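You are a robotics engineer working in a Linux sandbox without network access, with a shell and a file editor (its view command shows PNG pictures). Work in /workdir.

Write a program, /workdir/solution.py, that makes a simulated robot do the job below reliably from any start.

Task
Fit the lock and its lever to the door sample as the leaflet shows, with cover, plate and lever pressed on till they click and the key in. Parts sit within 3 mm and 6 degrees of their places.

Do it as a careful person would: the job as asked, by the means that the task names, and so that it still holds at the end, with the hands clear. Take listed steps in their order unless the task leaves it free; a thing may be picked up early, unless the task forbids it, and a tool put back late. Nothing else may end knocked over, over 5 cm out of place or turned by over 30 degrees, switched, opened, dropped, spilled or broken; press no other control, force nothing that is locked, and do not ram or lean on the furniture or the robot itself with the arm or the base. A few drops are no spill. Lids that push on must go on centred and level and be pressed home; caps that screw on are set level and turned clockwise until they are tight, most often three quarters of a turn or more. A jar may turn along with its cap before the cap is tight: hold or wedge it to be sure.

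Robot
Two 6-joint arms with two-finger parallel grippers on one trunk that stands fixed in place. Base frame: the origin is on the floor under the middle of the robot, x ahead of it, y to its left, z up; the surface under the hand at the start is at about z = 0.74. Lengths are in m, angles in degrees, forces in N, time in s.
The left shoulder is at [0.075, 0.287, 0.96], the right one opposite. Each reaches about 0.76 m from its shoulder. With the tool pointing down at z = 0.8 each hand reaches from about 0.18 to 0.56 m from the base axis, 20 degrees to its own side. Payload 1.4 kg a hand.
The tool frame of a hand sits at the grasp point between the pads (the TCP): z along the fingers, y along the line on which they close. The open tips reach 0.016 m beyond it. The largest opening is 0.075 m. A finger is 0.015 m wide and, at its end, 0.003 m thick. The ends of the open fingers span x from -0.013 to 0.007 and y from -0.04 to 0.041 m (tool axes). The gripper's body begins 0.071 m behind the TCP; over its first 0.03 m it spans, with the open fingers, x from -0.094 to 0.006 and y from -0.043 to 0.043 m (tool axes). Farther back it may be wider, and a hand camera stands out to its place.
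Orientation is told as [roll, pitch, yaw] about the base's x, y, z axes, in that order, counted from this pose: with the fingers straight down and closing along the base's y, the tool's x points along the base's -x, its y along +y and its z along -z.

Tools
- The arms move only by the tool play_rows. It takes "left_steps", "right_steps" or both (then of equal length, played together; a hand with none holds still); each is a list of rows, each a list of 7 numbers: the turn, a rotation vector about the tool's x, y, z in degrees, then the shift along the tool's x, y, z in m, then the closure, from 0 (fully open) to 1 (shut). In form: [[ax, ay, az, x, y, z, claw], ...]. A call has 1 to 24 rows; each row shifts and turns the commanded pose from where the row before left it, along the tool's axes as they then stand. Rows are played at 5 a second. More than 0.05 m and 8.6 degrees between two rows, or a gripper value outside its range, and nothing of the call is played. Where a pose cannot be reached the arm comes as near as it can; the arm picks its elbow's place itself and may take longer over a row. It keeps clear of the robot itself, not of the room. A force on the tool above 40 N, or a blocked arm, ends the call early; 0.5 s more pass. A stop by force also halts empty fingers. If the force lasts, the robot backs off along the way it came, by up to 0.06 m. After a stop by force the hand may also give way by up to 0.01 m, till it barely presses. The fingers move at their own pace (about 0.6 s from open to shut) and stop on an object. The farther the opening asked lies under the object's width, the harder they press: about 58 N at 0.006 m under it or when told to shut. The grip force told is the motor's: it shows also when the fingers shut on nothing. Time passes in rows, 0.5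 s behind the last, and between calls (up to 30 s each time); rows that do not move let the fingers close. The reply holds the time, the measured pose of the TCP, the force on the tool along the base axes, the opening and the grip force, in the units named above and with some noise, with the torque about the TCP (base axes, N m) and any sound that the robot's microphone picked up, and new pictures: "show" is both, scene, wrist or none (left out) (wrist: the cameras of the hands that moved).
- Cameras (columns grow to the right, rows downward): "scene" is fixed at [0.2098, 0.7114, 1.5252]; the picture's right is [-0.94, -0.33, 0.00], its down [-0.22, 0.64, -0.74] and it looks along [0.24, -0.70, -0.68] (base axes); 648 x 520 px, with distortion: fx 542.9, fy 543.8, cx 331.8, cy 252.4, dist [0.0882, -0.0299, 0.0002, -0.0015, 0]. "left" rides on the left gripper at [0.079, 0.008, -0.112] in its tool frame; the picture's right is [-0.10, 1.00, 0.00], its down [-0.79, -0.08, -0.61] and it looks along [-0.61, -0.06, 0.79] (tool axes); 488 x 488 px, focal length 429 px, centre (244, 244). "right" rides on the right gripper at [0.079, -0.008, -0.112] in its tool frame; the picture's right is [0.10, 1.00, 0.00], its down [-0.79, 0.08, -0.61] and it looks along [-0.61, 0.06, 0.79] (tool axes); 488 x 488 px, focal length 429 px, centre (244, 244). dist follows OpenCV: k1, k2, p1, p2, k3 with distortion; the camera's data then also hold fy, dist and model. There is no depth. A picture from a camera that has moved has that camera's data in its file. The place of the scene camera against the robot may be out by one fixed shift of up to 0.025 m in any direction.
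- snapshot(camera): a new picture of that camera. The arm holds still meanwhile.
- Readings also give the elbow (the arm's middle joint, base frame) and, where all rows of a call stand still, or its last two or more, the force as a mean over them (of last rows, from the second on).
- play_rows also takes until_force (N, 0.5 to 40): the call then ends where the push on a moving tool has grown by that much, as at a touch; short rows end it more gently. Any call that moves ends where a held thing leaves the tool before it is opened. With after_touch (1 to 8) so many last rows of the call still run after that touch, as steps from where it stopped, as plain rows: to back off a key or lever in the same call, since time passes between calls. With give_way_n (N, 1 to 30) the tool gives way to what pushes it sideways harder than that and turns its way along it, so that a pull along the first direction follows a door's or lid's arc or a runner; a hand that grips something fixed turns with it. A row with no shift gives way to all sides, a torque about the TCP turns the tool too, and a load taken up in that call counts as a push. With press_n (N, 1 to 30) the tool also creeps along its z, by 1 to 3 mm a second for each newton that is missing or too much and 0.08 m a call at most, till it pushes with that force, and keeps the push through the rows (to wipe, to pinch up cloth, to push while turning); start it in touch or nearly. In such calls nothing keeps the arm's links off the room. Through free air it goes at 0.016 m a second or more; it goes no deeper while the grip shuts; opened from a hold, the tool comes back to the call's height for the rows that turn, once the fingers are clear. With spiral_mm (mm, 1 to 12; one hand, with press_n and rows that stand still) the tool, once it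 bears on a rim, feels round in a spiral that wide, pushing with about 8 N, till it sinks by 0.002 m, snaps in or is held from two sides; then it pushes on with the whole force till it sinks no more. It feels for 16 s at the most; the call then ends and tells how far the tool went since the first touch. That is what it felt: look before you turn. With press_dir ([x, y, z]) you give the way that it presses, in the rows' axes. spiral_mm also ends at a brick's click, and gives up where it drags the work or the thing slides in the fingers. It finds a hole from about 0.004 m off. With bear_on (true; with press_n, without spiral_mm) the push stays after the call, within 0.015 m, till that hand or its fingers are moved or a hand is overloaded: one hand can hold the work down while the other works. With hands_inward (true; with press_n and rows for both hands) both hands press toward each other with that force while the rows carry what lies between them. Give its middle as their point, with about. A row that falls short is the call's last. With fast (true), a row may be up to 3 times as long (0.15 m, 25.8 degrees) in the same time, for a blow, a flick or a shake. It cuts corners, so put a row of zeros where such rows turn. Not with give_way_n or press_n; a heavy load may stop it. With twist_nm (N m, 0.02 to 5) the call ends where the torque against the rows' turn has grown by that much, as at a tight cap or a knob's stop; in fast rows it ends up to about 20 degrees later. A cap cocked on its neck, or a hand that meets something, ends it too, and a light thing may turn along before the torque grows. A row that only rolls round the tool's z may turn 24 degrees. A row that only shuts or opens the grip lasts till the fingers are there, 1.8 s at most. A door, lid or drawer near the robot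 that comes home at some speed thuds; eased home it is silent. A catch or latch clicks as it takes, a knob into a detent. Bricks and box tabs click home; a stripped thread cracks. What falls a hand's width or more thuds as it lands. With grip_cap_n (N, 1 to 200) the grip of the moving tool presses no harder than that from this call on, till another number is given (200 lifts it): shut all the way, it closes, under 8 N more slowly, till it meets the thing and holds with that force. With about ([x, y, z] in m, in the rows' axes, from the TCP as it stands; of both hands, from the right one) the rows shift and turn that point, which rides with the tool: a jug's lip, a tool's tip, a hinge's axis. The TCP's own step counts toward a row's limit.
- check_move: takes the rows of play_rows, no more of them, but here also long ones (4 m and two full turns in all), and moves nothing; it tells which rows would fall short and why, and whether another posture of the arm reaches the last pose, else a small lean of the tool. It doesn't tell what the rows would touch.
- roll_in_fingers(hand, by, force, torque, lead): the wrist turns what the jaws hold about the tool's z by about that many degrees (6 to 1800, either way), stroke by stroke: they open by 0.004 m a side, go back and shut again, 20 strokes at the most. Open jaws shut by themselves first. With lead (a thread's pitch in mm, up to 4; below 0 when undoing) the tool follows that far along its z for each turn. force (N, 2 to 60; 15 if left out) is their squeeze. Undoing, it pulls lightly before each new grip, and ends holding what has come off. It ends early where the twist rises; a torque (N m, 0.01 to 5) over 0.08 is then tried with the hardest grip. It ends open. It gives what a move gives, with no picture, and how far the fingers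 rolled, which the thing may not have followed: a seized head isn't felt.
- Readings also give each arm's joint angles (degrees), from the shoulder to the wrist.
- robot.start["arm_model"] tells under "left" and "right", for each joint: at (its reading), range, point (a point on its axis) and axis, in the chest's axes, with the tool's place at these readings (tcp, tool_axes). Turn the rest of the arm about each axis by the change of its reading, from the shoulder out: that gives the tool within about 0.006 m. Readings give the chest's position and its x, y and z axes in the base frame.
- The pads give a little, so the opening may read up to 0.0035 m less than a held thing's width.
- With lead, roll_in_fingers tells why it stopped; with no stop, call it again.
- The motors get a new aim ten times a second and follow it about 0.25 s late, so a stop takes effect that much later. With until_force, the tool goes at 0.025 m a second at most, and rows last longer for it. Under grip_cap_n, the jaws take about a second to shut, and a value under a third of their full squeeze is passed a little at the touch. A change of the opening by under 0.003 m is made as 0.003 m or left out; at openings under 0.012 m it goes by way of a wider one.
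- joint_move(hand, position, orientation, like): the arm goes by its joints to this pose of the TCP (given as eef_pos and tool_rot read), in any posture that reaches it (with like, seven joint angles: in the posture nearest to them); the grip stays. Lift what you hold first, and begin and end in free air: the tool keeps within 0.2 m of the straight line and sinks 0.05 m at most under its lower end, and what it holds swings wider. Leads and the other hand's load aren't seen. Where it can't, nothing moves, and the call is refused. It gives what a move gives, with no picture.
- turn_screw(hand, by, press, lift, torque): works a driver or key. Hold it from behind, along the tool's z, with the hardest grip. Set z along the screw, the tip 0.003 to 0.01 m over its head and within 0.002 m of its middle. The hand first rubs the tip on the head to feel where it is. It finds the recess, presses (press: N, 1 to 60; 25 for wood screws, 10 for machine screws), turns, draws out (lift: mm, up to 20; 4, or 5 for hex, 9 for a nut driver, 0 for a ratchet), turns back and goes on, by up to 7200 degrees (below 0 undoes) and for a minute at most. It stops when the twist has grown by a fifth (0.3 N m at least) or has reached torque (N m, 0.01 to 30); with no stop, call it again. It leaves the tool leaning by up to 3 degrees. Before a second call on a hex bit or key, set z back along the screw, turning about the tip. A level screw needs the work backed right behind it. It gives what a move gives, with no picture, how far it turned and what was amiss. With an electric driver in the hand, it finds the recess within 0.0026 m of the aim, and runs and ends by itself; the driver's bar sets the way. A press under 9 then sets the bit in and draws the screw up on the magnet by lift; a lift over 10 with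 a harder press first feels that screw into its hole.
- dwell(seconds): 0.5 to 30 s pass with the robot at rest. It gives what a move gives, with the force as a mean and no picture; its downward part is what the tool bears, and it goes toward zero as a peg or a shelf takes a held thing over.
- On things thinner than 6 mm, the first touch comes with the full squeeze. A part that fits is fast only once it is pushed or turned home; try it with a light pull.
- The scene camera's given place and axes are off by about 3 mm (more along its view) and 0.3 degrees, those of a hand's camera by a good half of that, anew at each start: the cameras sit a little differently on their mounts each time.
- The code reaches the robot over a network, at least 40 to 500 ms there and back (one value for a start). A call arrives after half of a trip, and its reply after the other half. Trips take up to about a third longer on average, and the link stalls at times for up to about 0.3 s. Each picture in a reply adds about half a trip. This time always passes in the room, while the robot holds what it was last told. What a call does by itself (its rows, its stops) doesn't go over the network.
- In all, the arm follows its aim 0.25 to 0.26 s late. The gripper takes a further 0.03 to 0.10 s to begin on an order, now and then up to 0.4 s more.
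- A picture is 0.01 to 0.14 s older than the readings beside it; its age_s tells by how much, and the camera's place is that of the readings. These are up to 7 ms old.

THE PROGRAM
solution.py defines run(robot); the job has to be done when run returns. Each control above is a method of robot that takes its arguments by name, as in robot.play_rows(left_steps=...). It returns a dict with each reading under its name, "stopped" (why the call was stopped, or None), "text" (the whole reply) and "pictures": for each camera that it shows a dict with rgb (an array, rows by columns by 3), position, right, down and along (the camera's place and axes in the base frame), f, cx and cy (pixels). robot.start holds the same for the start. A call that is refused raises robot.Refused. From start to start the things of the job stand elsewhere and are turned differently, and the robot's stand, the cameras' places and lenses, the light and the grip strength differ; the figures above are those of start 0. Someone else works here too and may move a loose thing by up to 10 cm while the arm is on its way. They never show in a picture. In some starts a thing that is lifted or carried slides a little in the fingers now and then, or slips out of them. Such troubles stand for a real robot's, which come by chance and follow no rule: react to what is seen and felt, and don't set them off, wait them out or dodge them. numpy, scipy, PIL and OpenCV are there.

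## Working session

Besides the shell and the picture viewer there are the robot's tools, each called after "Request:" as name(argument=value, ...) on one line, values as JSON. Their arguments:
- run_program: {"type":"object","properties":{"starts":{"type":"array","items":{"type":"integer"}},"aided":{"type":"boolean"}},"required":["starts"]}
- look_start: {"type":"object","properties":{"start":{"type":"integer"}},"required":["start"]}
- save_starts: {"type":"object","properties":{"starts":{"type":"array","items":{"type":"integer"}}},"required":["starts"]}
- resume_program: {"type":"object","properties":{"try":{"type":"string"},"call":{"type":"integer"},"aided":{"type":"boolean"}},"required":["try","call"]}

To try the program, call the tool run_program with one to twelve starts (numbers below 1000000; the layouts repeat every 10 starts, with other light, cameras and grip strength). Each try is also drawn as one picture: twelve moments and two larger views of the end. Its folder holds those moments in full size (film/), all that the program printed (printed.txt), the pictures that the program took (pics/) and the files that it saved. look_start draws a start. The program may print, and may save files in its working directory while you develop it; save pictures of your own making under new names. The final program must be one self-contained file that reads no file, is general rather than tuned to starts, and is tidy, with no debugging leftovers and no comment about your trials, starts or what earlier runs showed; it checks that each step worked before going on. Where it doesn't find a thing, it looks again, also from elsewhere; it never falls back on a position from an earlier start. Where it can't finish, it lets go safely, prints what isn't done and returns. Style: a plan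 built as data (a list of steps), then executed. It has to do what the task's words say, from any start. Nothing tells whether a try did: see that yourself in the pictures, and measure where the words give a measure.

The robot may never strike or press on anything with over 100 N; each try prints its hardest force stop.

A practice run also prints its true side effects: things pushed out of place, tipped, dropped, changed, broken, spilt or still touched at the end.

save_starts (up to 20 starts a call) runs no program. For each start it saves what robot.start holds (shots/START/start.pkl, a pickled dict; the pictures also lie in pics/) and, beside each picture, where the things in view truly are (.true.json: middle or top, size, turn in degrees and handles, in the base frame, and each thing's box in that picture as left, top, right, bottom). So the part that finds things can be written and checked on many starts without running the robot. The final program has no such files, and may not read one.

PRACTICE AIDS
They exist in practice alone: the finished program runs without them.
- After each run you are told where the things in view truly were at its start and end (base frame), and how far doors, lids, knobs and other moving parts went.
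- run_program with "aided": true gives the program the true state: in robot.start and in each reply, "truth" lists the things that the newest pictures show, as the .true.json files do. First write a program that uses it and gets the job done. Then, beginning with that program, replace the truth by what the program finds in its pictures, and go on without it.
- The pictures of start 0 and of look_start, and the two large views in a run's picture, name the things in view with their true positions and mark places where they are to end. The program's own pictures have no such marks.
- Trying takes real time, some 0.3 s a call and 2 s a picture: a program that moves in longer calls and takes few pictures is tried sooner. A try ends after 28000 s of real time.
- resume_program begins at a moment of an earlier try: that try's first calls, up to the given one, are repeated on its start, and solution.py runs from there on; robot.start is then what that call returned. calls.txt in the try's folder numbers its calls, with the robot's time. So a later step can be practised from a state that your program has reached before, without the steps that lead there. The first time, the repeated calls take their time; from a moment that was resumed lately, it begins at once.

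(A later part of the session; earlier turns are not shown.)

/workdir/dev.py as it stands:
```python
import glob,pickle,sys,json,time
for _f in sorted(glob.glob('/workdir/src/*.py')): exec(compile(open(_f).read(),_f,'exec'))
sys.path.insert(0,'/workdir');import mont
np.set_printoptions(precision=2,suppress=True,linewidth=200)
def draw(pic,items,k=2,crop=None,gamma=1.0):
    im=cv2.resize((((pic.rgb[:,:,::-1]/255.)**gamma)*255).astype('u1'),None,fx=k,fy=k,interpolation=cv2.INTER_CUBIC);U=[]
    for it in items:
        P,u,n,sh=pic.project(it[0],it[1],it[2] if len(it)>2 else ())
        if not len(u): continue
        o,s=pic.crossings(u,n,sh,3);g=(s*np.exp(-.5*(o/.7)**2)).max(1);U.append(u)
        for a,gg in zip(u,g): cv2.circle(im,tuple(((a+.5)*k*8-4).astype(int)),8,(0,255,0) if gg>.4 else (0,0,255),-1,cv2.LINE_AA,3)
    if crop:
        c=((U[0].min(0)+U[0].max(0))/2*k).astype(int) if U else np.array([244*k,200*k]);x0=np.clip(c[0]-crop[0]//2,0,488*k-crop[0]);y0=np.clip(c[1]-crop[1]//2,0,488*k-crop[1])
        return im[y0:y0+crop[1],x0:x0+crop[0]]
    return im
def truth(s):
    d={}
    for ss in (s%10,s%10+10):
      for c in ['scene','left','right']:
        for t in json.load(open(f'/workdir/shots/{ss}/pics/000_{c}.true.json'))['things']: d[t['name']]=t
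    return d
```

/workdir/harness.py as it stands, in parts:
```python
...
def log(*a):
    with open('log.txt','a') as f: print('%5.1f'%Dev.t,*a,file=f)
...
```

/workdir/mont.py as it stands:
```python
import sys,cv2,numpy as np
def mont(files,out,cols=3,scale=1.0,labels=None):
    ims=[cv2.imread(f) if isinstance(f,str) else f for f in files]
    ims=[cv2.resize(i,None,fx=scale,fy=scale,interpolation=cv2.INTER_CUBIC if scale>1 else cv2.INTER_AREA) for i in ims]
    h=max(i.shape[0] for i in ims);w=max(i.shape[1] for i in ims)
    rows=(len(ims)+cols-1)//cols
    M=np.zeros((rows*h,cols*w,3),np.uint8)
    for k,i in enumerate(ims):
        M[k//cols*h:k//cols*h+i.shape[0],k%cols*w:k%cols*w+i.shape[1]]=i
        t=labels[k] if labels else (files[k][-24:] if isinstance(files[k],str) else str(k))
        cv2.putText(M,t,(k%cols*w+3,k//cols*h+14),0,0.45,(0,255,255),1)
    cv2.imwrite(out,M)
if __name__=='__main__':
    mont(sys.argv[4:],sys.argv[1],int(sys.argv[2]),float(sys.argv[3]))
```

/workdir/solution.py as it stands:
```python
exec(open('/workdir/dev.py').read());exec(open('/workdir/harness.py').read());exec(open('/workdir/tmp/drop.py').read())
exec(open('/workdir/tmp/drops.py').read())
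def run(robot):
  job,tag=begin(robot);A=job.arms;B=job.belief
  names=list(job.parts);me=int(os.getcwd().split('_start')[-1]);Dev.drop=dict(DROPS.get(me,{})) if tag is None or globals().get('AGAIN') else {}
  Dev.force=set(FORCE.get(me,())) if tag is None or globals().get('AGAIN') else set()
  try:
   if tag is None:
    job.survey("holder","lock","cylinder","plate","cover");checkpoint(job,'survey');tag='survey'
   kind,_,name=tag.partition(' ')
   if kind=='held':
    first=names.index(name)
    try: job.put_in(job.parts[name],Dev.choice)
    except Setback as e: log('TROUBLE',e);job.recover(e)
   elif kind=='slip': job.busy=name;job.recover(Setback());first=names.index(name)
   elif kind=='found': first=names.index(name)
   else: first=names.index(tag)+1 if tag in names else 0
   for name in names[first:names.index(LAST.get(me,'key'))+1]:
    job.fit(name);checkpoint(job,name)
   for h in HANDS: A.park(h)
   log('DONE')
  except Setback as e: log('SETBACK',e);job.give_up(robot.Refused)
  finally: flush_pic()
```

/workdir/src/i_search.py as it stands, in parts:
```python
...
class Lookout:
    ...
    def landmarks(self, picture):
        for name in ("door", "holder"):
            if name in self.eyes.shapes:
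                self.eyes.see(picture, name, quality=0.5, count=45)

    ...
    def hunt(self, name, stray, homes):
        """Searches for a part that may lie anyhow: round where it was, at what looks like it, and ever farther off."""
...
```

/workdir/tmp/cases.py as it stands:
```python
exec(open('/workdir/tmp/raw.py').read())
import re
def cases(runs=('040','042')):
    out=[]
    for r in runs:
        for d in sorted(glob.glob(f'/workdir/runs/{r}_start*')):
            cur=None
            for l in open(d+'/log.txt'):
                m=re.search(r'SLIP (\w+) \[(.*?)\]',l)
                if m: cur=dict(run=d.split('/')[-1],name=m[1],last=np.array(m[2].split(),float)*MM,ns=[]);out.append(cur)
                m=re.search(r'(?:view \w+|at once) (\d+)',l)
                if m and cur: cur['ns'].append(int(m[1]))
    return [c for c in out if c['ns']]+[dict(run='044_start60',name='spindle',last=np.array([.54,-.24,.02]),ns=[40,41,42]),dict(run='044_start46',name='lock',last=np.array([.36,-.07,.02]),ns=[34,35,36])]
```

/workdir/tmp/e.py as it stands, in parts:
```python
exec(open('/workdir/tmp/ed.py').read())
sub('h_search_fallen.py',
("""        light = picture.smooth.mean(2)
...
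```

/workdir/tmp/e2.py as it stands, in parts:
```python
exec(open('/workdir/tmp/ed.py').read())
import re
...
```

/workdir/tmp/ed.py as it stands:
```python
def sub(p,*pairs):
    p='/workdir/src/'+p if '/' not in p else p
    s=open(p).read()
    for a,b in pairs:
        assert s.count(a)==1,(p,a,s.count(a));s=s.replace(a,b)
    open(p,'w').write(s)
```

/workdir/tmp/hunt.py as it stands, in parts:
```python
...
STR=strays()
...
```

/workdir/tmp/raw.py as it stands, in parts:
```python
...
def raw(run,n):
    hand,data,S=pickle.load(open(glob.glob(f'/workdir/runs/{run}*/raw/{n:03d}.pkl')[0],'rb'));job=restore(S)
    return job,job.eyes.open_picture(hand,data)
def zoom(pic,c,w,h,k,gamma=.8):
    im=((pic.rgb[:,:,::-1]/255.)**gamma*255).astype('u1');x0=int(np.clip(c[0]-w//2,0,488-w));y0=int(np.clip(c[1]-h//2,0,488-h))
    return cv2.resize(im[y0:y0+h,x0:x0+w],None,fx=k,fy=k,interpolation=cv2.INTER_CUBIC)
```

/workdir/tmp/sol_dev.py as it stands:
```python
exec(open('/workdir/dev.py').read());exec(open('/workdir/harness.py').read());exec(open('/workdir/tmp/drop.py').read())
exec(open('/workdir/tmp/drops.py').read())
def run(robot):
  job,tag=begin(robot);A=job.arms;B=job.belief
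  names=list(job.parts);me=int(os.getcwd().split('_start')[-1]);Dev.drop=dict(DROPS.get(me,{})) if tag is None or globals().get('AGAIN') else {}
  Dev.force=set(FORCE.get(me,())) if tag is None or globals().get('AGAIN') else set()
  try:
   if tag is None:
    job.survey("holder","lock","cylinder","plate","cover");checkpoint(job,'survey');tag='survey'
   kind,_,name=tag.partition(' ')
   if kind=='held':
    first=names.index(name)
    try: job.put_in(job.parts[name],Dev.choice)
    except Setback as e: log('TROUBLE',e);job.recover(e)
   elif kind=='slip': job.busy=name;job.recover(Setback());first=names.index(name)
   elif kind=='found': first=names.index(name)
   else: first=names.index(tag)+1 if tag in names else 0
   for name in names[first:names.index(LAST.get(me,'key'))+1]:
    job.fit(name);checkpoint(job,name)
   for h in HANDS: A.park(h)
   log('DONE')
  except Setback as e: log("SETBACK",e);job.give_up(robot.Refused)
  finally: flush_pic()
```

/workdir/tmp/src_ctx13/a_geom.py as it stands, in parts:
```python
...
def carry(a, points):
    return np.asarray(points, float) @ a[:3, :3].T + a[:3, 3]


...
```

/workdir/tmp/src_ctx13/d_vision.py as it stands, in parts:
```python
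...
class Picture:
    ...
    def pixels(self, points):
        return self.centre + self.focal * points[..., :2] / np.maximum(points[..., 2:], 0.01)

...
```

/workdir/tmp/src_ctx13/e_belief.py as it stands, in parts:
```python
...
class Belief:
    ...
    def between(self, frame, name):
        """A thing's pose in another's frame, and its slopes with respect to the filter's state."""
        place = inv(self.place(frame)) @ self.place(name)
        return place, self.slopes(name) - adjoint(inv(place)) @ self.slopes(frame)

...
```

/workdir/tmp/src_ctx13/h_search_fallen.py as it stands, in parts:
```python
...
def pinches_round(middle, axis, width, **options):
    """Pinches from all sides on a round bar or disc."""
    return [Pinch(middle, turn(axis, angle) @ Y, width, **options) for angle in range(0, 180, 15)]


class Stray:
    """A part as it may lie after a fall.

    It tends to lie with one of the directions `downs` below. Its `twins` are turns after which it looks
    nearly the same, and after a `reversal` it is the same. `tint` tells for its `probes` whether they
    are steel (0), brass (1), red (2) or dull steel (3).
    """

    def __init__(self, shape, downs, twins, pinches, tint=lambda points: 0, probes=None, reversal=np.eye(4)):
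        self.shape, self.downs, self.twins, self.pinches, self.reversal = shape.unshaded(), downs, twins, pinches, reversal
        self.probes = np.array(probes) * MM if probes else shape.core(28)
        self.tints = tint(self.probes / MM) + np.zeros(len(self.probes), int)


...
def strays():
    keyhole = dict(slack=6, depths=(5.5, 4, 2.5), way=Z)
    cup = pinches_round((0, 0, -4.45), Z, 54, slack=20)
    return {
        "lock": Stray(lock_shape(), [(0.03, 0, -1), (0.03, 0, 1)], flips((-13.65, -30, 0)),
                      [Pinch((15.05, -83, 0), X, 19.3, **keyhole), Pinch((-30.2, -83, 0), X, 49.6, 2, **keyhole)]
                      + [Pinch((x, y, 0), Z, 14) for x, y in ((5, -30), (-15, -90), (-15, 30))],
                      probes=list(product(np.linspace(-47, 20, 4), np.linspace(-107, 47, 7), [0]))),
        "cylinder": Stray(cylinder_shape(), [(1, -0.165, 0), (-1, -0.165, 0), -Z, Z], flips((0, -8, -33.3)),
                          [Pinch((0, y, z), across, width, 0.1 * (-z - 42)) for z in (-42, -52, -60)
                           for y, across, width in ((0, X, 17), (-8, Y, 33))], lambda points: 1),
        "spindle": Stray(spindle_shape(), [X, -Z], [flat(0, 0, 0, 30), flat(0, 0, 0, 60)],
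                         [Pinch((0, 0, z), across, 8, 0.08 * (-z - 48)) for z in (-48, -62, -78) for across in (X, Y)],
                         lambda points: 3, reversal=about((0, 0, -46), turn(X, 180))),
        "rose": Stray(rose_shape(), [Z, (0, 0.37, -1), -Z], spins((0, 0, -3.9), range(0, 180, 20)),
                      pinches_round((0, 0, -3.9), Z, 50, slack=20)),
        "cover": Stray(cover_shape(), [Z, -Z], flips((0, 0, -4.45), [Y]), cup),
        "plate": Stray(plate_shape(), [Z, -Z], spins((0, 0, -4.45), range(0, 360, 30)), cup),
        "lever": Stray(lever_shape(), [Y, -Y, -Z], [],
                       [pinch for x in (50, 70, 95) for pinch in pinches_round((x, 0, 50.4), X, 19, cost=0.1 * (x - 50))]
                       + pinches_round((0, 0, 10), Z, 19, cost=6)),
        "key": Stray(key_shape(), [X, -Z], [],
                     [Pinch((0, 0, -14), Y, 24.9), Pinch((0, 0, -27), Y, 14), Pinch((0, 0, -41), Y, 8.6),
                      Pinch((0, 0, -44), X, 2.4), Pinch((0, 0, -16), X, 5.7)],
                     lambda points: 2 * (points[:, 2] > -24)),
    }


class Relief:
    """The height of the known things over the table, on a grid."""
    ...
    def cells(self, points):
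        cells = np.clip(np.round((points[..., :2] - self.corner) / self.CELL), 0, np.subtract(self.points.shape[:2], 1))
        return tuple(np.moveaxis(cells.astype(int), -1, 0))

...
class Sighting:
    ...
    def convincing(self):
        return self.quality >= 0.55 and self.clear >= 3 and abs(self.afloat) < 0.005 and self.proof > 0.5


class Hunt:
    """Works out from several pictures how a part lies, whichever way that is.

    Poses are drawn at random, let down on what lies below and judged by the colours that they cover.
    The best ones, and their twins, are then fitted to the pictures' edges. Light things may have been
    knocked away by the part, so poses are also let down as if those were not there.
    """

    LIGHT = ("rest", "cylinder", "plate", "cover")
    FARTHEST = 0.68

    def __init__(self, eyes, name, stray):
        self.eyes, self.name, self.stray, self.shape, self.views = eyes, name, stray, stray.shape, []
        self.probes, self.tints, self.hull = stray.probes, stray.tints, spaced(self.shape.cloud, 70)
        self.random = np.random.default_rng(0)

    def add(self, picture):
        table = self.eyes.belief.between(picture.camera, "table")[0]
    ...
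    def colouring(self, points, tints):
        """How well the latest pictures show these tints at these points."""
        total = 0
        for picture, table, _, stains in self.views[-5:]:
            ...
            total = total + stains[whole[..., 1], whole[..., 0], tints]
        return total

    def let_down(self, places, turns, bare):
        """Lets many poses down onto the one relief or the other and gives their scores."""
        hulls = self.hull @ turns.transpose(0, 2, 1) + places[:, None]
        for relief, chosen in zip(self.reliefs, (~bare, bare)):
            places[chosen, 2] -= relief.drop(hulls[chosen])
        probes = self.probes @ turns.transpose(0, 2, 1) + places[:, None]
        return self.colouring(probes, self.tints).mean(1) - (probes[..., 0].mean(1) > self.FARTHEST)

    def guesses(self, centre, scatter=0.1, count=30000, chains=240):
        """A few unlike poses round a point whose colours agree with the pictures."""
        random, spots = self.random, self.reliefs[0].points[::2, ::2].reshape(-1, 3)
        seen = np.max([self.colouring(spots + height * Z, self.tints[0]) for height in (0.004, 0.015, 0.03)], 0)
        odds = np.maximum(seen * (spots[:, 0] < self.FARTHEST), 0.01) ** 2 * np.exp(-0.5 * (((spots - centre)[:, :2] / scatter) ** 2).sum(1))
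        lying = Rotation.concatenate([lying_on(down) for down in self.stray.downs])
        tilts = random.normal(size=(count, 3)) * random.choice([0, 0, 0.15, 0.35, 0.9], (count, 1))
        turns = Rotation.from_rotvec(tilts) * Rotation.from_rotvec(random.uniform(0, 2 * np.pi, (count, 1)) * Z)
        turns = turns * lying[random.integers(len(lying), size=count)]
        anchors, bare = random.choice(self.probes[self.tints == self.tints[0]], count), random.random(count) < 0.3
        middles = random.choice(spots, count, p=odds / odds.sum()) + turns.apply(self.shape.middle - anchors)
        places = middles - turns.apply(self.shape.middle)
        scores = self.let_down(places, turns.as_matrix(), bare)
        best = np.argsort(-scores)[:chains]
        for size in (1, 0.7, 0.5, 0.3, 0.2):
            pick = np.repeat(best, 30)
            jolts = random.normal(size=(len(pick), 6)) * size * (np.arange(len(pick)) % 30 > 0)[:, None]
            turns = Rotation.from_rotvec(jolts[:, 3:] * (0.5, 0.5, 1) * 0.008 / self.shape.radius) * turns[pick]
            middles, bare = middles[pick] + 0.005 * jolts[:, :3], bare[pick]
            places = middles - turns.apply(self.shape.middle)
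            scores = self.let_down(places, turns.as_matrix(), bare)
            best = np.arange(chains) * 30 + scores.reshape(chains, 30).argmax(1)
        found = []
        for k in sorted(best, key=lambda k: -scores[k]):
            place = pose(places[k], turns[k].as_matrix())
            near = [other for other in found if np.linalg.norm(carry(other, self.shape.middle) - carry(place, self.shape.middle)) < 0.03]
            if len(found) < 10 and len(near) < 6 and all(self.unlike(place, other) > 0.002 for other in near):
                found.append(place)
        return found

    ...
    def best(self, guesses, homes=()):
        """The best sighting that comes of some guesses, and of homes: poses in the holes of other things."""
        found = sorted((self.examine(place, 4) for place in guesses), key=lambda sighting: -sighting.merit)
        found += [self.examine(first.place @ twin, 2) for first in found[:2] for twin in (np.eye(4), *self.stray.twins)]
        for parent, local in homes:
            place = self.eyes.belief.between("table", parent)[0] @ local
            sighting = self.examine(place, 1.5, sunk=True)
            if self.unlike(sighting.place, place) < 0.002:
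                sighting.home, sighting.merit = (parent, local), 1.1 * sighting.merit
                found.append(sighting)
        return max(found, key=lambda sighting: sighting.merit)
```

```bash
cd /workdir && cut -c1-160 runs/057_start89/log.txt | head -20; grep -n "HUNT\|TROUBLE\|DROP" runs/051_start89/log.txt | cut -c1-140; grep -n -B12 -A6 "blocked" runs/051_start87/log.txt | cut -c1-200 | head -40
```

```text
  0.0 RAKE key right -14.611395440257212 [-6.9 39.4  0. ] [ 5.5  0.  -8.3]
1217.0   pic 131 r key 0.73/146 s2 [ 1.6 -2.3  0.8  0.7 -0.6  0. ]
1219.0   pic 132 r key 0.77/145 s1 [ 0.  -0.  -0.  -0.   0.1  0.3]
1219.0   settle [-11.3  -0.9 -18.3] [-0.2 -0.2  0.2]
1221.4   settle [ 1.5 -0.3 -0.3] [0.2 0.4 0.1]
1222.6   settle [ 0.4  0.3 -0.1] [ 0.2  0.3 -0.1]
1226.0   raked [-5.9 44.  -0.3]
1229.9 SETBACK stop
155:298.1 DROP rose 8
156:298.1 TROUBLE the rose slipped out of the fingers
161:312.8 HUNT rose [ 476.9 -371.5   29.2] [-0.  0. 10.] merit 0 q 0.00 clear 0 afloat 0.0 proof 1.0 holder
165:329.5 HUNT rose [ 629.  -303.    21.4] [-6.8 -7.3 -0.7] merit 0 q 0.42 clear 2 afloat -3.8 proof 1.0 None
170:354.7 HUNT rose [ 631.2 -313.    20.1] [-4.6 -8.9  0.7] merit -30 q 0.35 clear 1 afloat -4.4 proof 1.0 None
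173:383.6 HUNT rose [ 623.7 -239.9   12.2] [-4.4  6.   6.7] merit -20 q 0.39 clear 2 afloat -5.7 proof 1.0 None
177:409.1 HUNT rose [ 625.4 -272.4   14.2] [-6.8 -2.4 -6.9] merit 7 q 0.46 clear 3 afloat -9.7 proof 1.0 None
180:443.9 HUNT rose [ 609.3 -268.3   17.8] [-2.8 -6.5  7.1] merit 0 q 0.40 clear 1 afloat 0.7 proof 1.0 None
184:477.9 HUNT rose [ 624.7 -121.9   47.3] [-6.7  2.1  7.1] merit -6 q 0.56 clear 1 afloat -15.5 proof 1.0 None
188:511.8 HUNT rose [643.3 -99.7  66.2] [-5.7  4.8  6.6] merit -53 q 0.31 clear 0 afloat 3.3 proof 1.0 None
192:539.5 HUNT rose [ 627.1 -301.    26.9] [2.2 9.4 2.5] merit -46 q 0.32 clear 0 afloat 3.0 proof 1.0 None
195:573.1 HUNT rose [ 644.3 -295.4   13.6] [2.1 9.2 3.2] merit -37 q 0.37 clear 1 afloat -9.7 proof 1.0 None
200:600.7 HUNT rose [ 653.2 -148.1   14. ] [-1.9  7.2  6.7] merit 34 q 0.55 clear 1 afloat -4.0 proof 1.0 None
203:628.4 HUNT rose [681.3 -72.   27.8] [-7.2  3.6 -6. ] merit 26 q 0.45 clear 2 afloat 2.9 proof 1.0 None
207:649.8 HUNT rose [673.9 -79.3  18.4] [1.6 8.  5.8] merit 19 q 0.44 clear 3 afloat -1.3 proof 1.0 None
210:673.9 HUNT rose [ 626.  -275.3   23. ] [-6.4 -1.5 -7.5] merit -13 q 0.38 clear 1 afloat 0.2 proof 1.0 None
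213:703.2 HUNT rose [ 489.6 -275.8   24.1] [-9.7 -2.5  0. ] merit 186 q 0.72 clear 4 afloat -0.8 proof 1.0 None
410:1001.6 TROUBLE forced lay-down
414:1041.0 HUNT plate [278.2  -3.5   5.1] [ 0.3  0.1 10. ] merit 181 q 0.79 clear 3 afloat 0.4 proof 1.0 None
517:1187.8 DROP key 8
518:1187.8 TROUBLE the key slipped out of the fingers
524:1209.0 HUNT key [ 621.2 -372.2    2.2] [-10.    0.   -0.2] merit 175 q 0.76 clear 3 afloat -1.3 proof 1.0 None
50-277.7   pic 34 l cover 0.77/137/0.80 s-1 NEW
51-280.1 CALL 85 dwell {'seconds': 0.5} F [0.7, 0.0, 0.6] 
52-280.1 CHECKPOINT 85 survey
53-280.1 TAKE lock left 34.49493303175419 [ 9.5  0.7 -3.1] 0.020510080373786942
54-289.6   pic 35 l door 0.72/71 s2 [-1.  -0.6  2.2 -0.2  0.1 -0. ]
55-289.6   pic 35 l lock 0.62/419/0.71 s12 [ 1.2 -0.8 -1.2 -0.1  0.4 -0.3]
56-292.3   pic 36 l lock 0.60/360/0.73 s1 [-0.6 -0.4 -0.4 -0.   0.   0. ]
57-295.8   settle [ 0.6  0.9 -4.9] [ 0.9 -0.2 -0.1]
58-296.9   settle [-0.5 -0.1  0. ] [ 0.3  0.3 -0.1]
59-296.9   pic 37 l lock 0.61/324/0.66 s1 [-0.5 -0.1 -0.3 -0.   0.2  0. ]
60-296.9   settle [-0.5 -0.2  0.5] [ 0.1  0.3 -0. ]
61-299.2 closed 19.8 20.51008037378694 [-0.5 -0.   0.5  0.1  0.3 -0. ]
62:302.3 CALL 96 play_rows {} F [0.7, 0.5, -2.9] stopped in row 9 (left hand): the arm was blocked; the commanded pose is now the measured one
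63-302.3   pic 38 l lock 0.59/235 s1 [ 1.  -0.1  0.2  0.3 -0.1 -0.2]
64-302.3 in hand [-0.7 -0.6 -0.4 -4.3  0.4 -0.7] 4.4
65-304.4 CALL 98 dwell {'seconds': 0.5} F [-0.1, 0.3, -0.2] 
66-304.4 CHECKPOINT 98 held lock
67-317.6   pic 39 l door 0.80/124/0.83 s9 [ 1.3  3.3 -0.4  0.1  0.2  0.3]
68-317.6   pic 39 l lock 0.54/232 s18 [-0.5  1.2 -0.7  0.   1.   0.9]
```

```bash
cd /workdir && sed -n 150,170p runs/051_start89/log.txt | cut -c1-120; cat tmp/hunt.py; cat tmp/raw.py; python mont.py tmp/m.png 4 0.4 $(for n in 043 044 045 046 047 048 049 050; do ls runs/051_start89/dbg/$n.jpg; done)
```

```text
293.6 excess -0.15899980996796856
293.6   pic 37 r rose 0.71/116 s0 [-0.9 -0.2  0.3 -0.2  0.8 -0.3]
293.6 in hand [-0.8 -0.  -0.1 -0.1 -1.1 -0.2] 0.14100019003203143
295.4 CALL 145 dwell {'seconds': 0.5} F [-0.3, -0.3, -1.4] 
295.4 CHECKPOINT 145 held rose
298.1 DROP rose 8
298.1 TROUBLE the rose slipped out of the fingers
304.6   pic 38 r door 0.60/237/0.86 s1 [ 0.9  0.3  0.2 -0.  -0.3  0.1]
308.1   pic 39 r door 0.69/260/0.84 s4 [-0.1 -0.3  0.6  0.2  0.1  0.2]
308.1   pic 39 r rest 0.60/144 s414 [-21.8  20.2   0.3   0.   -0.    3.2]
312.8   pic 40 r door 0.72/264/0.85 s5 [-0.6 -1.3  0.4  0.   0.   0.1]
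312.8 HUNT rose [ 476.9 -371.5   29.2] [-0.  0. 10.] merit 0 q 0.00 clear 0 afloat 0.0 proof 1.0 holder
324.9   pic 41 r door 0.67/233/0.81 s3 [ 0.7 -0.3  0.4  0.2 -0.   0.1]
324.9   pic 41 r rest 0.67/144 s1 [ 0.9  1.4 -0.3  0.1 -0.   0.2]
329.5   pic 42 r door 0.70/233/0.89 s3 [-0.2  0.1 -0.1 -0.1 -0.1 -0.1]
329.5 HUNT rose [ 629.  -303.    21.4] [-6.8 -7.3 -0.7] merit 0 q 0.42 clear 2 afloat -3.8 proof 1.0 None
342.6   pic 43 r door 0.53/313/0.87 s5 [-0.   0.1  0.4 -0.  -0.3 -0.1]
342.6   pic 43 r rest 0.56/113 s1 [ 0.4  0.8 -0.1  0.  -0.   0.2]
354.7   pic 44 l door 0.75/165/0.85 s6 [-1.2  1.1  0.7  0.1  0.1 -0.3]
354.7   pic 44 l holder 0.81/88 s2 [-1.2 -1.4 -1.1  0.1 -0.  -0.5]
354.7 HUNT rose [ 631.2 -313.    20.1] [-4.6 -8.9  0.7] merit -30 q 0.35 clear 1 afloat -4.4 proof 1.0 None
exec(open('/workdir/tmp/cases.py').read())
STR=strays()
def setup(c):
    H=None
    for n in c['ns']:
        job,p=raw(c['run'],n);job.lookout.landmarks(p)
        job.eyes.shapes.pop(c['name'],None)
        if H is None: H=Hunt(job.eyes,c['name'],STR[c['name']])
        H.eyes=job.eyes;H.add(p)
    return H,job
if __name__=='__main__':
  C=cases();ims=[]
  for i in map(int,sys.argv[1:]):
    c=C[i];H,job=setup(c);t=time.time();G=H.guesses(c['last'],.1);t1=time.time();S=H.best(G)
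    pickle.dump(S.place,open('/workdir/tmp/found%d.pkl'%i,'wb'))
    print(i,c['name'],'%.0f+%.0fs'%(t1-t,time.time()-t1),(carry(S.place,H.shape.middle)*1000).round(),'up',S.place[2,:3].round(2),'afl %.1f'%(S.afloat*1e3),'m %.0f q %.2f clear %d/%d proof %.1f'%(S.merit,S.quality,S.clear,len(H.views),S.proof),S.convincing(),flush=True)
    V=sorted(H.views,key=lambda v:-len(v[0].project(H.shape,v[1]@S.place,v[2])[0]))[:1]
    k=1 if c['name']=='lock' else 2
    for v in V:
        im=draw(v[0],[(H.shape,v[1]@S.place,v[2])],k,(320,320),.7).copy();cv2.putText(im,str(i),(280,20),0,.7,(0,255,255),2);ims.append(im)
  mont.mont(ims,'tmp/m%s.png'%sys.argv[1],5,1)
exec(open('/workdir/dev.py').read());exec(open('/workdir/harness.py').read())
Eyes.open_picture=_open
def note(*w): pass
def raw(run,n):
    hand,data,S=pickle.load(open(glob.glob(f'/workdir/runs/{run}*/raw/{n:03d}.pkl')[0],'rb'));job=restore(S)
    return job,job.eyes.open_picture(hand,data)
def zoom(pic,c,w,h,k,gamma=.8):
    im=((pic.rgb[:,:,::-1]/255.)**gamma*255).astype('u1');x0=int(np.clip(c[0]-w//2,0,488-w));y0=int(np.clip(c[1]-h//2,0,488-h))
    return cv2.resize(im[y0:y0+h,x0:x0+w],None,fx=k,fy=k,interpolation=cv2.INTER_CUBIC)
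```

```bash
cd /workdir && python mont.py tmp/m.png 4 0.4 $(for n in 038 039 040 041 042 043 044 045; do ls runs/051_start89/dbg/$n.jpg; done)
```

```text
(no output)
```

View /workdir/tmp/m.png

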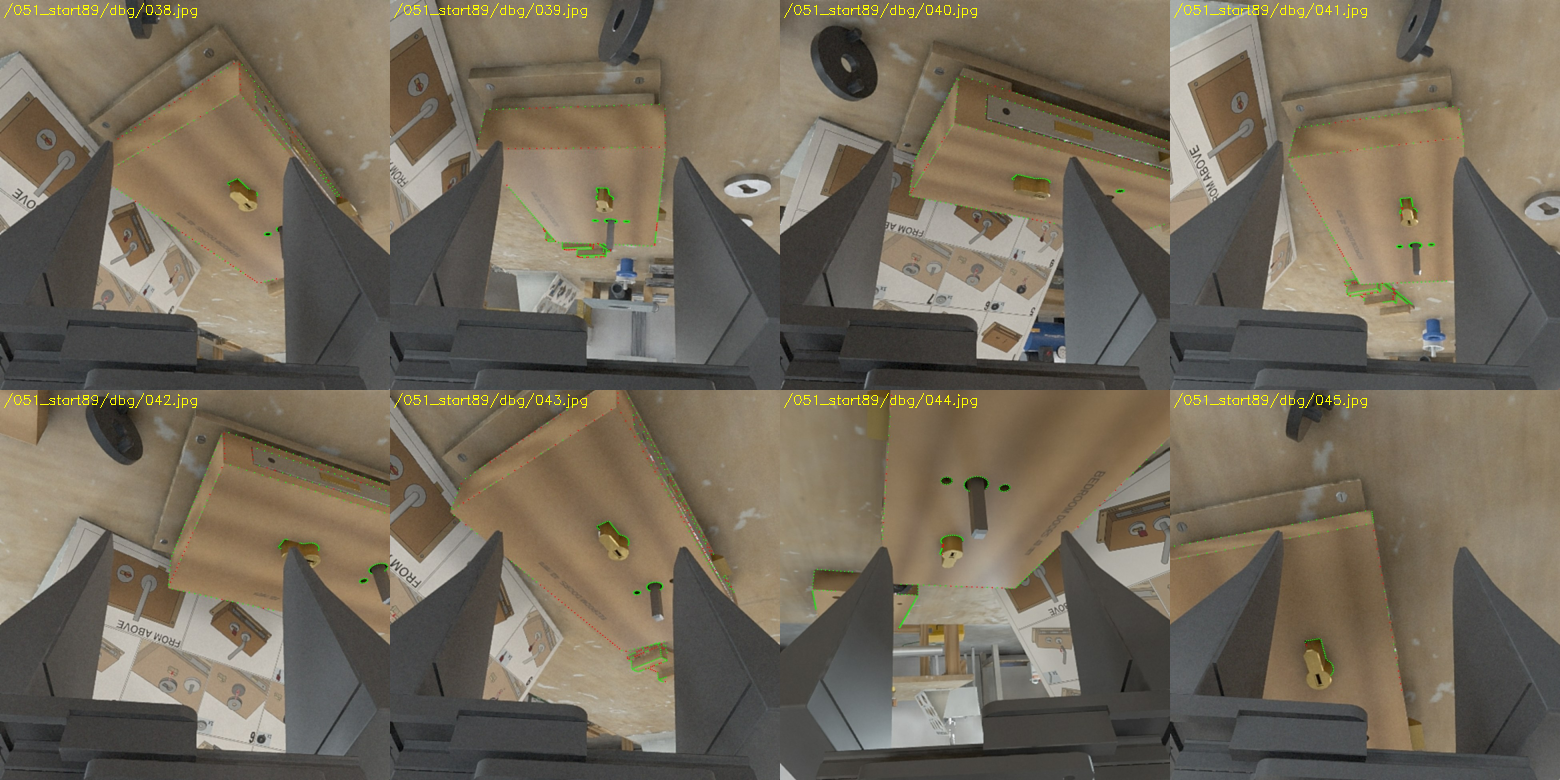

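```bash
cd /workdir && sed -n 1,226p src/d_vision.py
```

```text
# ---------------------------------------------------------------- pictures

class Picture:
    """A hand camera's picture with its edge strengths and the shapes that block part of it."""

    def __init__(self, data):
        self.rgb = data["rgb"]
        self.focal = data["f"]
        self.centre = np.array([data["cx"], data["cy"]]) - 0.5
        self.size = np.array(self.rgb.shape[1::-1])
        self.blockers = []
        self.smooth = cv2.GaussianBlur(self.rgb.astype(np.float32), (0, 0), 0.7)
        self.level = cv2.GaussianBlur(self.smooth.mean(2), (0, 0), 4) + 25
        dx, dy = (cv2.Sobel(self.smooth, -1, *k, scale=1 / 8) / self.level[..., None] for k in ((1, 0), (0, 1)))
        self.slopes = dx, dy
        self.faint = max(0.012, 1.6 * np.median(np.sqrt((dx * dx + dy * dy).sum(2))[:170]))
        self.fields = {}
        red, green, blue = np.log(cv2.GaussianBlur(self.smooth, (0, 0), 1) + 8).transpose(2, 0, 1)
        warmth, yellow = red - blue, 1.5 * green - 0.5 * red - blue
        cool = np.clip(np.median(warmth[:170]), 0.27, 0.48) - warmth
        yellow -= np.clip(np.median(yellow[:170]), 0.1, 0.22)
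        dull = np.maximum(cool / 0.33, np.minimum((np.median(green[:170]) - green - 0.15) / 0.4, (cool + 0.17) / 0.12))
        self.tints = np.clip(np.dstack([cool / 0.33, (yellow - 0.1) / 0.15, (red - green - 0.6) / 0.3, dull]), 0, 1)
        brass = ((yellow > 0.15) & (self.level > 55)).astype(np.uint8)
        self.paints = {"grey": (cool > 0.12) & (self.level > 70), "any": np.ones(cool.shape, bool),
                       "brass": cv2.dilate(brass, np.ones((5, 5), np.uint8)) > 0}

    def at(self, values, pixels):
        """The values under these pixels, with 0 outside the picture."""
        whole = np.clip(pixels + 0.5, 0, self.size - 1).astype(np.int32)
        return values[whole[..., 1], whole[..., 0]] * (np.abs(whole - pixels).max(-1) < 1)

    def pixels(self, points):
        return self.centre + self.focal * points[..., :2] / np.maximum(points[..., 2:], 0.01)

    def field(self, blur):
        """Per pixel: the edges' doubled direction and the way in which it gets brighter, both bounded."""
        if blur not in self.fields:
            dx, dy = self.slopes
            power = (dx * dx + dy * dy).sum(2) + (2 * self.faint) ** 2
            rise = 1 / np.sqrt(3 * (power + (4 * self.faint) ** 2))
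            planes = [(dx * dx - dy * dy).sum(2) / power, 2 * (dx * dy).sum(2) / power,
                      dx.sum(2) * rise, dy.sum(2) * rise]
            self.fields[blur] = cv2.GaussianBlur(np.dstack(planes).astype(np.float32), (0, 0), blur)
        return self.fields[blur]

    def unblocked(self, points, blockers=()):
        """Which points, given in the camera's frame, are in the picture and not behind something."""
        pixels = self.pixels(points)
        free = (points[:, 2] > 0.03) & (pixels > 3).all(1) & (pixels < self.size - 4).all(1)
        for shape, place, grow in [*self.blockers, *blockers]:
            back = inv(place)
            free[free] = ~shape.hides(carry(back, points[free]), back[:3, 3], grow)
        return free

    def open_pixels(self, blockers=()):
        """Which pixels look past the fingers and these shapes."""
        rows, columns = np.mgrid[0:self.size[1]:4, 0:self.size[0]:4] + 2.0
        rays = np.c_[(np.c_[columns.ravel(), rows.ravel()] - self.centre) / self.focal, np.ones(rows.size)]
        return self.unblocked(2 * rays, blockers).reshape(rows.shape).repeat(4, 0).repeat(4, 1)

    def project(self, shape, place, blockers=(), clip=True):
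        """Points, pixels, edge normals and shades of a shape that stands at `place` in the camera's frame."""
        eye = inv(place)[:3, 3]
        edges = shape.seen_from(eye)
        if not shape.hollow:
            edges = edges[~shape.hides(edges[:, :3], eye)]
        if clip:
            edges = edges[self.unblocked(carry(place, edges[:, :3]), blockers)]
        pixels = self.pixels(carry(place, edges[:, :3]))
        along = unit(self.pixels(carry(place, edges[:, :3] + 1e-4 * edges[:, 3:6])) - pixels + 1e-12)
        return edges[:, :3], pixels, np.c_[along[:, 1], -along[:, 0]], edges[:, 6]

    def crossings(self, pixels, normals, shades, reach, most=5):
        """Offsets and strengths of the strongest edges that lie across each normal, within reach."""
        steps = np.arange(-reach - 1, reach + 1.01, 0.5)
        along = np.c_[-normals[:, 1], normals[:, 0]]
        profile = 0
        for k in (-1.5, 0, 1.5):
            grid = ((pixels + k * along)[:, None] + steps[None, :, None] * normals[:, None]).astype(np.float32)
            profile = profile + cv2.remap(self.smooth, grid, None, cv2.INTER_CUBIC, borderMode=cv2.BORDER_REPLICATE)
        level = self.level[pixels[:, 1].astype(int), pixels[:, 0].astype(int)]
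        slope = (profile[:, 2:] - profile[:, :-2]) / (3 * level[:, None, None])
        size = np.linalg.norm(slope, axis=2)
        before, here, after = size[:, :-2], size[:, 1:-1], size[:, 2:]
        peak = (here > after) & (here >= before) & ~((shades[:, None] > 0) & (slope[:, 1:-1].sum(2) > 0))
        offsets = steps[2:-2] + 0.25 * (before - after) / np.minimum(before - 2 * here + after, -1e-9)
        order = np.argsort(-here * peak, axis=1)[:, :most]
        here, peak, offsets = (np.take_along_axis(v, order, 1) for v in (here, peak, offsets))
        strength = peak * here ** 2 / (here ** 2 + (1.5 * self.faint) ** 2) * (0.75 + 0.25 * here / (here + 0.1))
        return np.where(peak, offsets, 0), strength


class Fit:
    """Where a shape stands in a camera's frame, how well its edges agree, and what they tell."""

    def __init__(self, place, matches=(), shades=(), information=np.zeros((6, 6)), pull=np.zeros(6), depth_error=0 * Z):
        self.place, self.count = place, len(matches)
        self.quality = np.mean(matches) if self.count else 0.0
        self.merit = self.count * (self.quality - 0.35)
        holes = np.compress(shades, matches)
        self.holes = holes.mean() if len(holes) >= 10 else None
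        noise = spread(0.12, 0.06) + np.pad(np.outer(depth_error, depth_error), (0, 3))
        temper = np.linalg.inv(np.eye(6) + information @ noise)
        self.information, self.pull = temper @ information, temper @ pull

    def good(self, quality=0.42, count=30):
        return self.quality >= quality and self.count >= count

    def __repr__(self):
        return "%.2f/%d" % (self.quality, self.count) + ("" if self.holes is None else "/%.2f" % self.holes)


def pixel_slopes(picture, place, points, normals):
    """How far each edge point moves along its normal as the shape shifts and turns in its own frame."""
    seen = carry(place, points)
    pull = picture.focal / seen[:, 2:] * np.c_[normals, -(normals * seen[:, :2]).sum(1) / seen[:, 2]]
    pull = pull @ place[:3, :3]
    return np.c_[pull, np.cross(points, pull)]


def refine(picture, shape, start, expected, stiffness, blockers=(), reach=6.0):
    """Draws a shape onto the picture's edges, first loosely, then tightly, held by a prior pose."""
    place = start
    for reach, widths in ((reach, np.geomspace(reach / 2, 1.0, 6)), (3.0, (1.0, 0.8, 0.6, 0.5, 0.5))):
        points, pixels, normals, shades = picture.project(shape, place, blockers)
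        if len(points) < 8:
            return Fit(place)
        offsets, strength = picture.crossings(pixels, normals, shades, reach)
        for width in widths:
            misses = offsets - ((picture.pixels(carry(place, points)) - pixels) * normals).sum(1)[:, None]
            likely = strength * np.exp(-0.5 * (misses / width) ** 2)
            share = likely / (likely.sum(1, keepdims=True) + 0.12)
            slopes = pixel_slopes(picture, place, points, normals)
            scale = 1 / (2.0 * width) ** 2
            information = scale * (slopes.T * share.sum(1)) @ slopes
            pull = scale * slopes.T @ (share * misses).sum(1) - stiffness @ six_of(inv(expected) @ place)
            place = place @ nudge(np.linalg.solve(information + stiffness, pull))
    matches = (strength * np.exp(-0.5 * (misses / 0.7) ** 2)).max(1)
    depth_error = (points.mean(0) - inv(place)[:3, 3]) * 0.3 / np.linalg.norm(pixels.std(0))
    return Fit(place, matches, shades, information, stiffness @ six_of(inv(expected) @ place), depth_error)


def spread(shift_mm, turn_degrees):
    """The covariance of a pose with these standard deviations along and about its axes."""
    return np.diag(np.r_[np.broadcast_to(shift_mm, 3) * MM, np.radians(np.broadcast_to(turn_degrees, 3))] ** 2)


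def agreement(picture, blur, pixels, normals, shades, free):
    """The mean agreement of edge samples with the picture, for many placings at once."""
    columns, rows = (np.clip(pixels[..., k] + 0.5, 0, picture.size[k] - 1).astype(np.int32) for k in (0, 1))
    nx, ny = normals[..., 0], normals[..., 1]
    weights = np.stack([nx * nx - ny * ny, 2 * nx * ny, -1.5 * nx * shades, -1.5 * ny * shades], -1)
    values = np.einsum("...k,...k->...", picture.field(blur)[rows, columns], weights.astype(np.float32))
    visible = picture.at(free, pixels)
    return (values * visible).sum(-1) / np.maximum(visible.sum(-1), 0.7 * len(shades))


def likely_moves(sights, covariance):
    """The small moves of a shape, drawn from a covariance, that bring its edges best onto those of the pictures.

    Each sight holds a picture, the shape's place in that camera's frame and what `project` gives for it.
    """
    random, root, draws = np.random.default_rng(0), np.linalg.cholesky(covariance), np.zeros((1, 6))
    for size, blur in ((1.2, 3.0), (0.5, 2.0), (0.25, 1.2), (0.12, 1.2)):
        draws = np.repeat(draws, 900 // len(draws), 0)
        draws = draws + size * random.normal(size=draws.shape)
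        moves, score = draws @ root.T, -0.001 * (draws ** 2).sum(1)
        turns = Rotation.from_rotvec(moves[:, 3:]).as_matrix().transpose(0, 2, 1)
        for picture, place, (points, _, normals, shades) in sights:
            keep = slice(None, None, max(1, len(points) * len(sights) // 110))
            pixels = picture.pixels(carry(place, points[keep] @ turns + moves[:, None, :3]))
            score += agreement(picture, blur, pixels, normals[keep], shades[keep], picture.paints["any"]) / len(sights)
        draws = draws[np.argsort(-score)[:15]]
    return [nudge(root @ draw) for draw in draws]


def fit_near(picture, shape, expected, covariance, blockers=(), tries=4):
    """The best fit of a shape near an expected pose. Starts are drawn from the pose's covariance."""
    stiffness = np.linalg.inv(covariance)
    points, _, normals, _ = edges = picture.project(shape, expected, blockers)
    if len(points) < 8:
        return Fit(expected)
    slopes = pixel_slopes(picture, expected, points, normals)
    reach = np.sqrt(np.mean(np.einsum("ij,jk,ik->i", slopes, covariance, slopes)))
    starts = [expected]
    if reach > 1.5:
        starts += [expected @ move for move in likely_moves([(picture, expected, edges)], covariance)[:tries - 1]]
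    fits = [refine(picture, shape, start, expected, stiffness, blockers, np.clip(2 * reach, 3, 7) if k == 0 else 4.0)
            for k, start in enumerate(starts)]

    def merit(fit):
        off = six_of(inv(expected) @ fit.place)
        return fit.quality * min(1, fit.count / (0.8 * len(points))) - 0.002 * off @ stiffness @ off
    return max(fits, key=merit)


def sweep(picture, camera, kind, area, most=4):
    """Likely poses on the table of a kind of thing, anywhere in the area (x0, x1, y0, y1)."""
    free, back = picture.open_pixels(), inv(camera)
    tile = 20 * kind.step
    grid = np.stack(np.meshgrid(*[(np.arange(20) - 9.5) * kind.step] * 2, [0.0]), -1).reshape(-1, 3)
    found = []
    for x in np.arange(area[0] + tile / 2, area[1] + tile / 2, tile):
        for y in np.arange(area[2] + tile / 2, area[3] + tile / 2, tile):
            probes = carry(back, grid[:, None] + carry(kind.resting, kind.probes) + (x, y, 0))
            fitting = picture.at(picture.paints[kind.paint] & free, picture.pixels(probes)).mean(1) >= 0.7
            if not fitting.any():
                continue
            offsets = grid[fitting]
            blur = float(np.clip(np.round(kind.step * picture.focal / probes[..., 2].mean() * 1.2) / 2, 1, 4))
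            for yaw in kind.yaws:
                place = flat(x, y, 0, yaw) @ kind.resting
                points, _, normals, shades = picture.project(kind.shape, back @ place, clip=False)
                keep = slice(None, None, max(1, len(points) // 70))
                seen = carry(back @ place, points[keep])[None] + (offsets @ back[:3, :3].T)[:, None]
                score = agreement(picture, blur, picture.pixels(seen), normals[keep], shades[keep], free)
                found.append((score.max() * np.sqrt(blur), shifted(place, offsets[score.argmax()])))
    found.sort(key=lambda entry: -entry[0])
    best = []
    for _, place in found[:60]:
        if len(best) < most and all(np.dot(apart(place, other), (100, 0.05)) > 1.2 for other in best):
            best.append(place)
    return best
```

```bash
cd /workdir && cat > tmp/t9.py <<'E'
exec(open('/workdir/tmp/raw.py').read())
import re
ims=[]
for d in sorted(glob.glob('runs/042_start*'))[:12]:
    m=re.findall(r'pic (\d+) \w rose',open(d+'/log.txt').read())
    if not m: continue
    job,p=raw(d[5:],int(m[0]));pl=job.belief.between(p.camera,'rose')[0];c=p.pixels(pl[None,:3,3])[0]
    ims.append(zoom(p,c,130,130,1.5,1))
    pts=p.pixels(carry(pl,job.strays['rose'].probes));g=np.log(p.smooth[...,1]+8)
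    print(d,np.round(np.median(g[:170])-np.percentile(p.at(g,pts),[25,50,75]),2),np.round(np.median(p.at(p.tints,pts) if 0 else p.at(p.tints[...,0],pts)),2))
cv2.imwrite('tmp/m.png',np.hstack(ims))
E
python tmp/t9.py
```

```text
runs/042_start73 [1.05 0.83 0.77] 1.0
runs/042_start75 [1.26 0.87 0.79] 1.0
runs/042_start76 [1.1  0.8  0.71] 1.0
runs/042_start77 [0.95 0.87 0.83] 1.0
runs/042_start78 [1.35 0.88 0.82] 1.0
runs/042_start79 [1.01 0.92 0.87] 1.0
runs/042_start80 [0.95 0.78 0.74] 1.0
runs/042_start81 [1.4  0.89 0.84] 1.0
runs/042_start83 [1.1  0.83 0.78] 1.0
```

View /workdir/tmp/m.png

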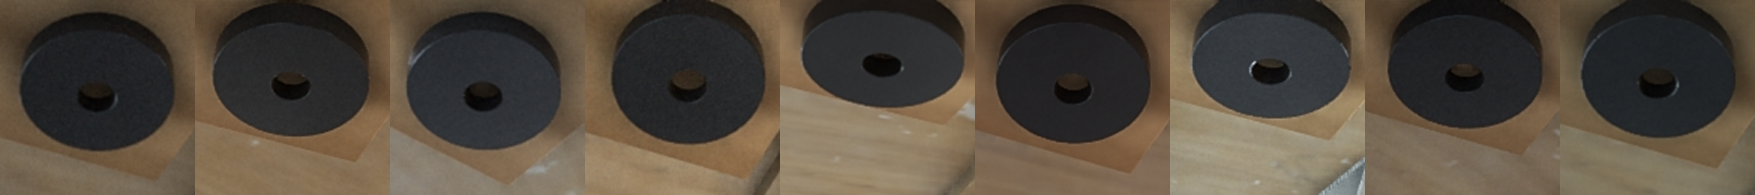

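```bash
cd /workdir && cat > tmp/e3.py <<'E'
exec(open('/workdir/tmp/ed.py').read())
sub('d_vision.py',
('''        dull = np.maximum(cool / 0.33, np.minimum((np.median(green[:170]) - green - 0.15) / 0.4, (cool + 0.17) / 0.12))
        self.tints = np.clip(np.dstack([cool / 0.33, (yellow - 0.1) / 0.15, (red - green - 0.6) / 0.3, dull]), 0, 1)
''','''        dark = np.median(green[:170]) - green
        dull = np.maximum(cool / 0.33, np.minimum((dark - 0.15) / 0.4, (cool + 0.17) / 0.12))
        black = np.minimum((dark - 0.25) / 0.35, cool / 0.2)
        self.tints = np.clip(np.dstack([cool / 0.33, (yellow - 0.1) / 0.15, (red - green - 0.6) / 0.3, dull, black]), 0, 1)
'''))
sub('h_search_fallen.py',
('''are steel (0), brass (1), red (2) or dull steel (3).''','''are steel (0), brass (1), red (2), dull steel (3) or black (4).'''),
('''pinches_round((0, 0, -3.9), Z, 50, slack=20)),''','''pinches_round((0, 0, -3.9), Z, 50, slack=20), lambda points: 4),'''),
('''    The best ones, and their twins, are then fitted to the pictures' edges. Light things may have been
    knocked away by the part, so poses are also let down as if those were not there.
''','''    The best ones, and their twins, are then fitted to the pictures' edges. Light things may have been
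    knocked away by the part, so poses are also let down as if those were not there. Each time that a
    place is examined in vain, it loses some of its promise.
'''),
('''        self.random = np.random.default_rng(0)

    def add''','''        self.random, self.grid = np.random.default_rng(0), Relief(eyes, eyes.shapes)
        self.promise = np.ones(self.grid.heights.shape)

    def add'''),
('''        return self.colouring(probes, self.tints).mean(1) - (probes[..., 0].mean(1) > self.FARTHEST)
''','''        promise = self.promise[self.grid.cells(probes.mean(1))]
        return self.colouring(probes, self.tints).mean(1) * promise - (probes[..., 0].mean(1) > self.FARTHEST)
'''),
('''        random, spots = self.random, self.reliefs[0].points[::2, ::2].reshape(-1, 3)
        seen = np.max([self.colouring(spots + height * Z, self.tints[0]) for height in (0.004, 0.015, 0.03)], 0)
        odds = np.maximum(seen * (spots[:, 0] < self.FARTHEST), 0.01) ** 2 * np.exp(-0.5 * (((spots - centre)[:, :2] / scatter) ** 2).sum(1))
''','''        random, spots = self.random, self.reliefs[0].points[::2, ::2].reshape(-1, 3)
        seen = np.max([self.colouring(spots + height * Z, self.tints[0]) for height in (0.004, 0.015, 0.03)], 0)
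        seen *= self.promise[self.grid.cells(spots)] * (spots[:, 0] < self.FARTHEST)
        odds = np.maximum(seen, 0.01) ** 2 * np.exp(-0.5 * (((spots - centre)[:, :2] / scatter) ** 2).sum(1))
'''),
('''                found.append(sighting)
        return max(found''','''                found.append(sighting)
        middles = np.array([carry(sighting.place, self.shape.middle) for sighting in found])
        near = (np.linalg.norm(self.grid.points[:, :, None, :2] - middles[:, :2], axis=-1) < 0.03).any(-1)
        self.promise[near] *= 0.75
        return max(found'''))
E
python tmp/e3.py; cat > tmp/t10.py <<'E'
exec(open('/workdir/tmp/hunt.py').read().split("if __name__")[0])
tint=int(sys.argv[1]);STR['rose'].tints[:]=tint
H=None
for ns in ([38,39,40],[41,42],[43,44],[45,46],[47,48],[49,50]):
    for n in ns:
        job,p=raw('051_start89',n);job.lookout.landmarks(p);last=carry(job.belief.between('table','rose')[0],STR['rose'].shape.middle)*(1,1,0);job.eyes.shapes.pop('rose',None)
        if H is None: H=Hunt(job.eyes,'rose',STR['rose'])
        H.eyes=job.eyes;H.add(p)
    S=H.best(H.guesses(last));print(tint,last.round(2),(carry(S.place,H.shape.middle)*1000).round(),'m %.0f q %.2f clear %d'%(S.merit,S.quality,S.clear),S.convincing(),flush=True)
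    if S.convincing(): break
E
python tmp/t10.py 4 & python tmp/t10.py 0; wait
```

```text
4 [ 0.54 -0.17  0.  ] [ 489. -276.   24.] m 104 q 0.73 clear 3 True
0 [ 0.54 -0.17  0.  ] [ 638. -224.   26.] m -6 q 0.37 clear 0 False
0 [ 0.54 -0.17  0.  ] [ 489. -276.   24.] m 189 q 0.73 clear 5 True
```

```bash
cd /workdir && cat > tmp/drops.py <<'E'
DROPS={}
FORCE={}
LAST={}
E
cp tmp/sol_dev.py solution.py
python - <<'E'
exec(open('/workdir/tmp/cases.py').read())
print([(i,c['name']) for i,c in enumerate(cases()) if c['name']=='rose'])
E
```

```text
[(5, 'rose'), (19, 'rose')]
```

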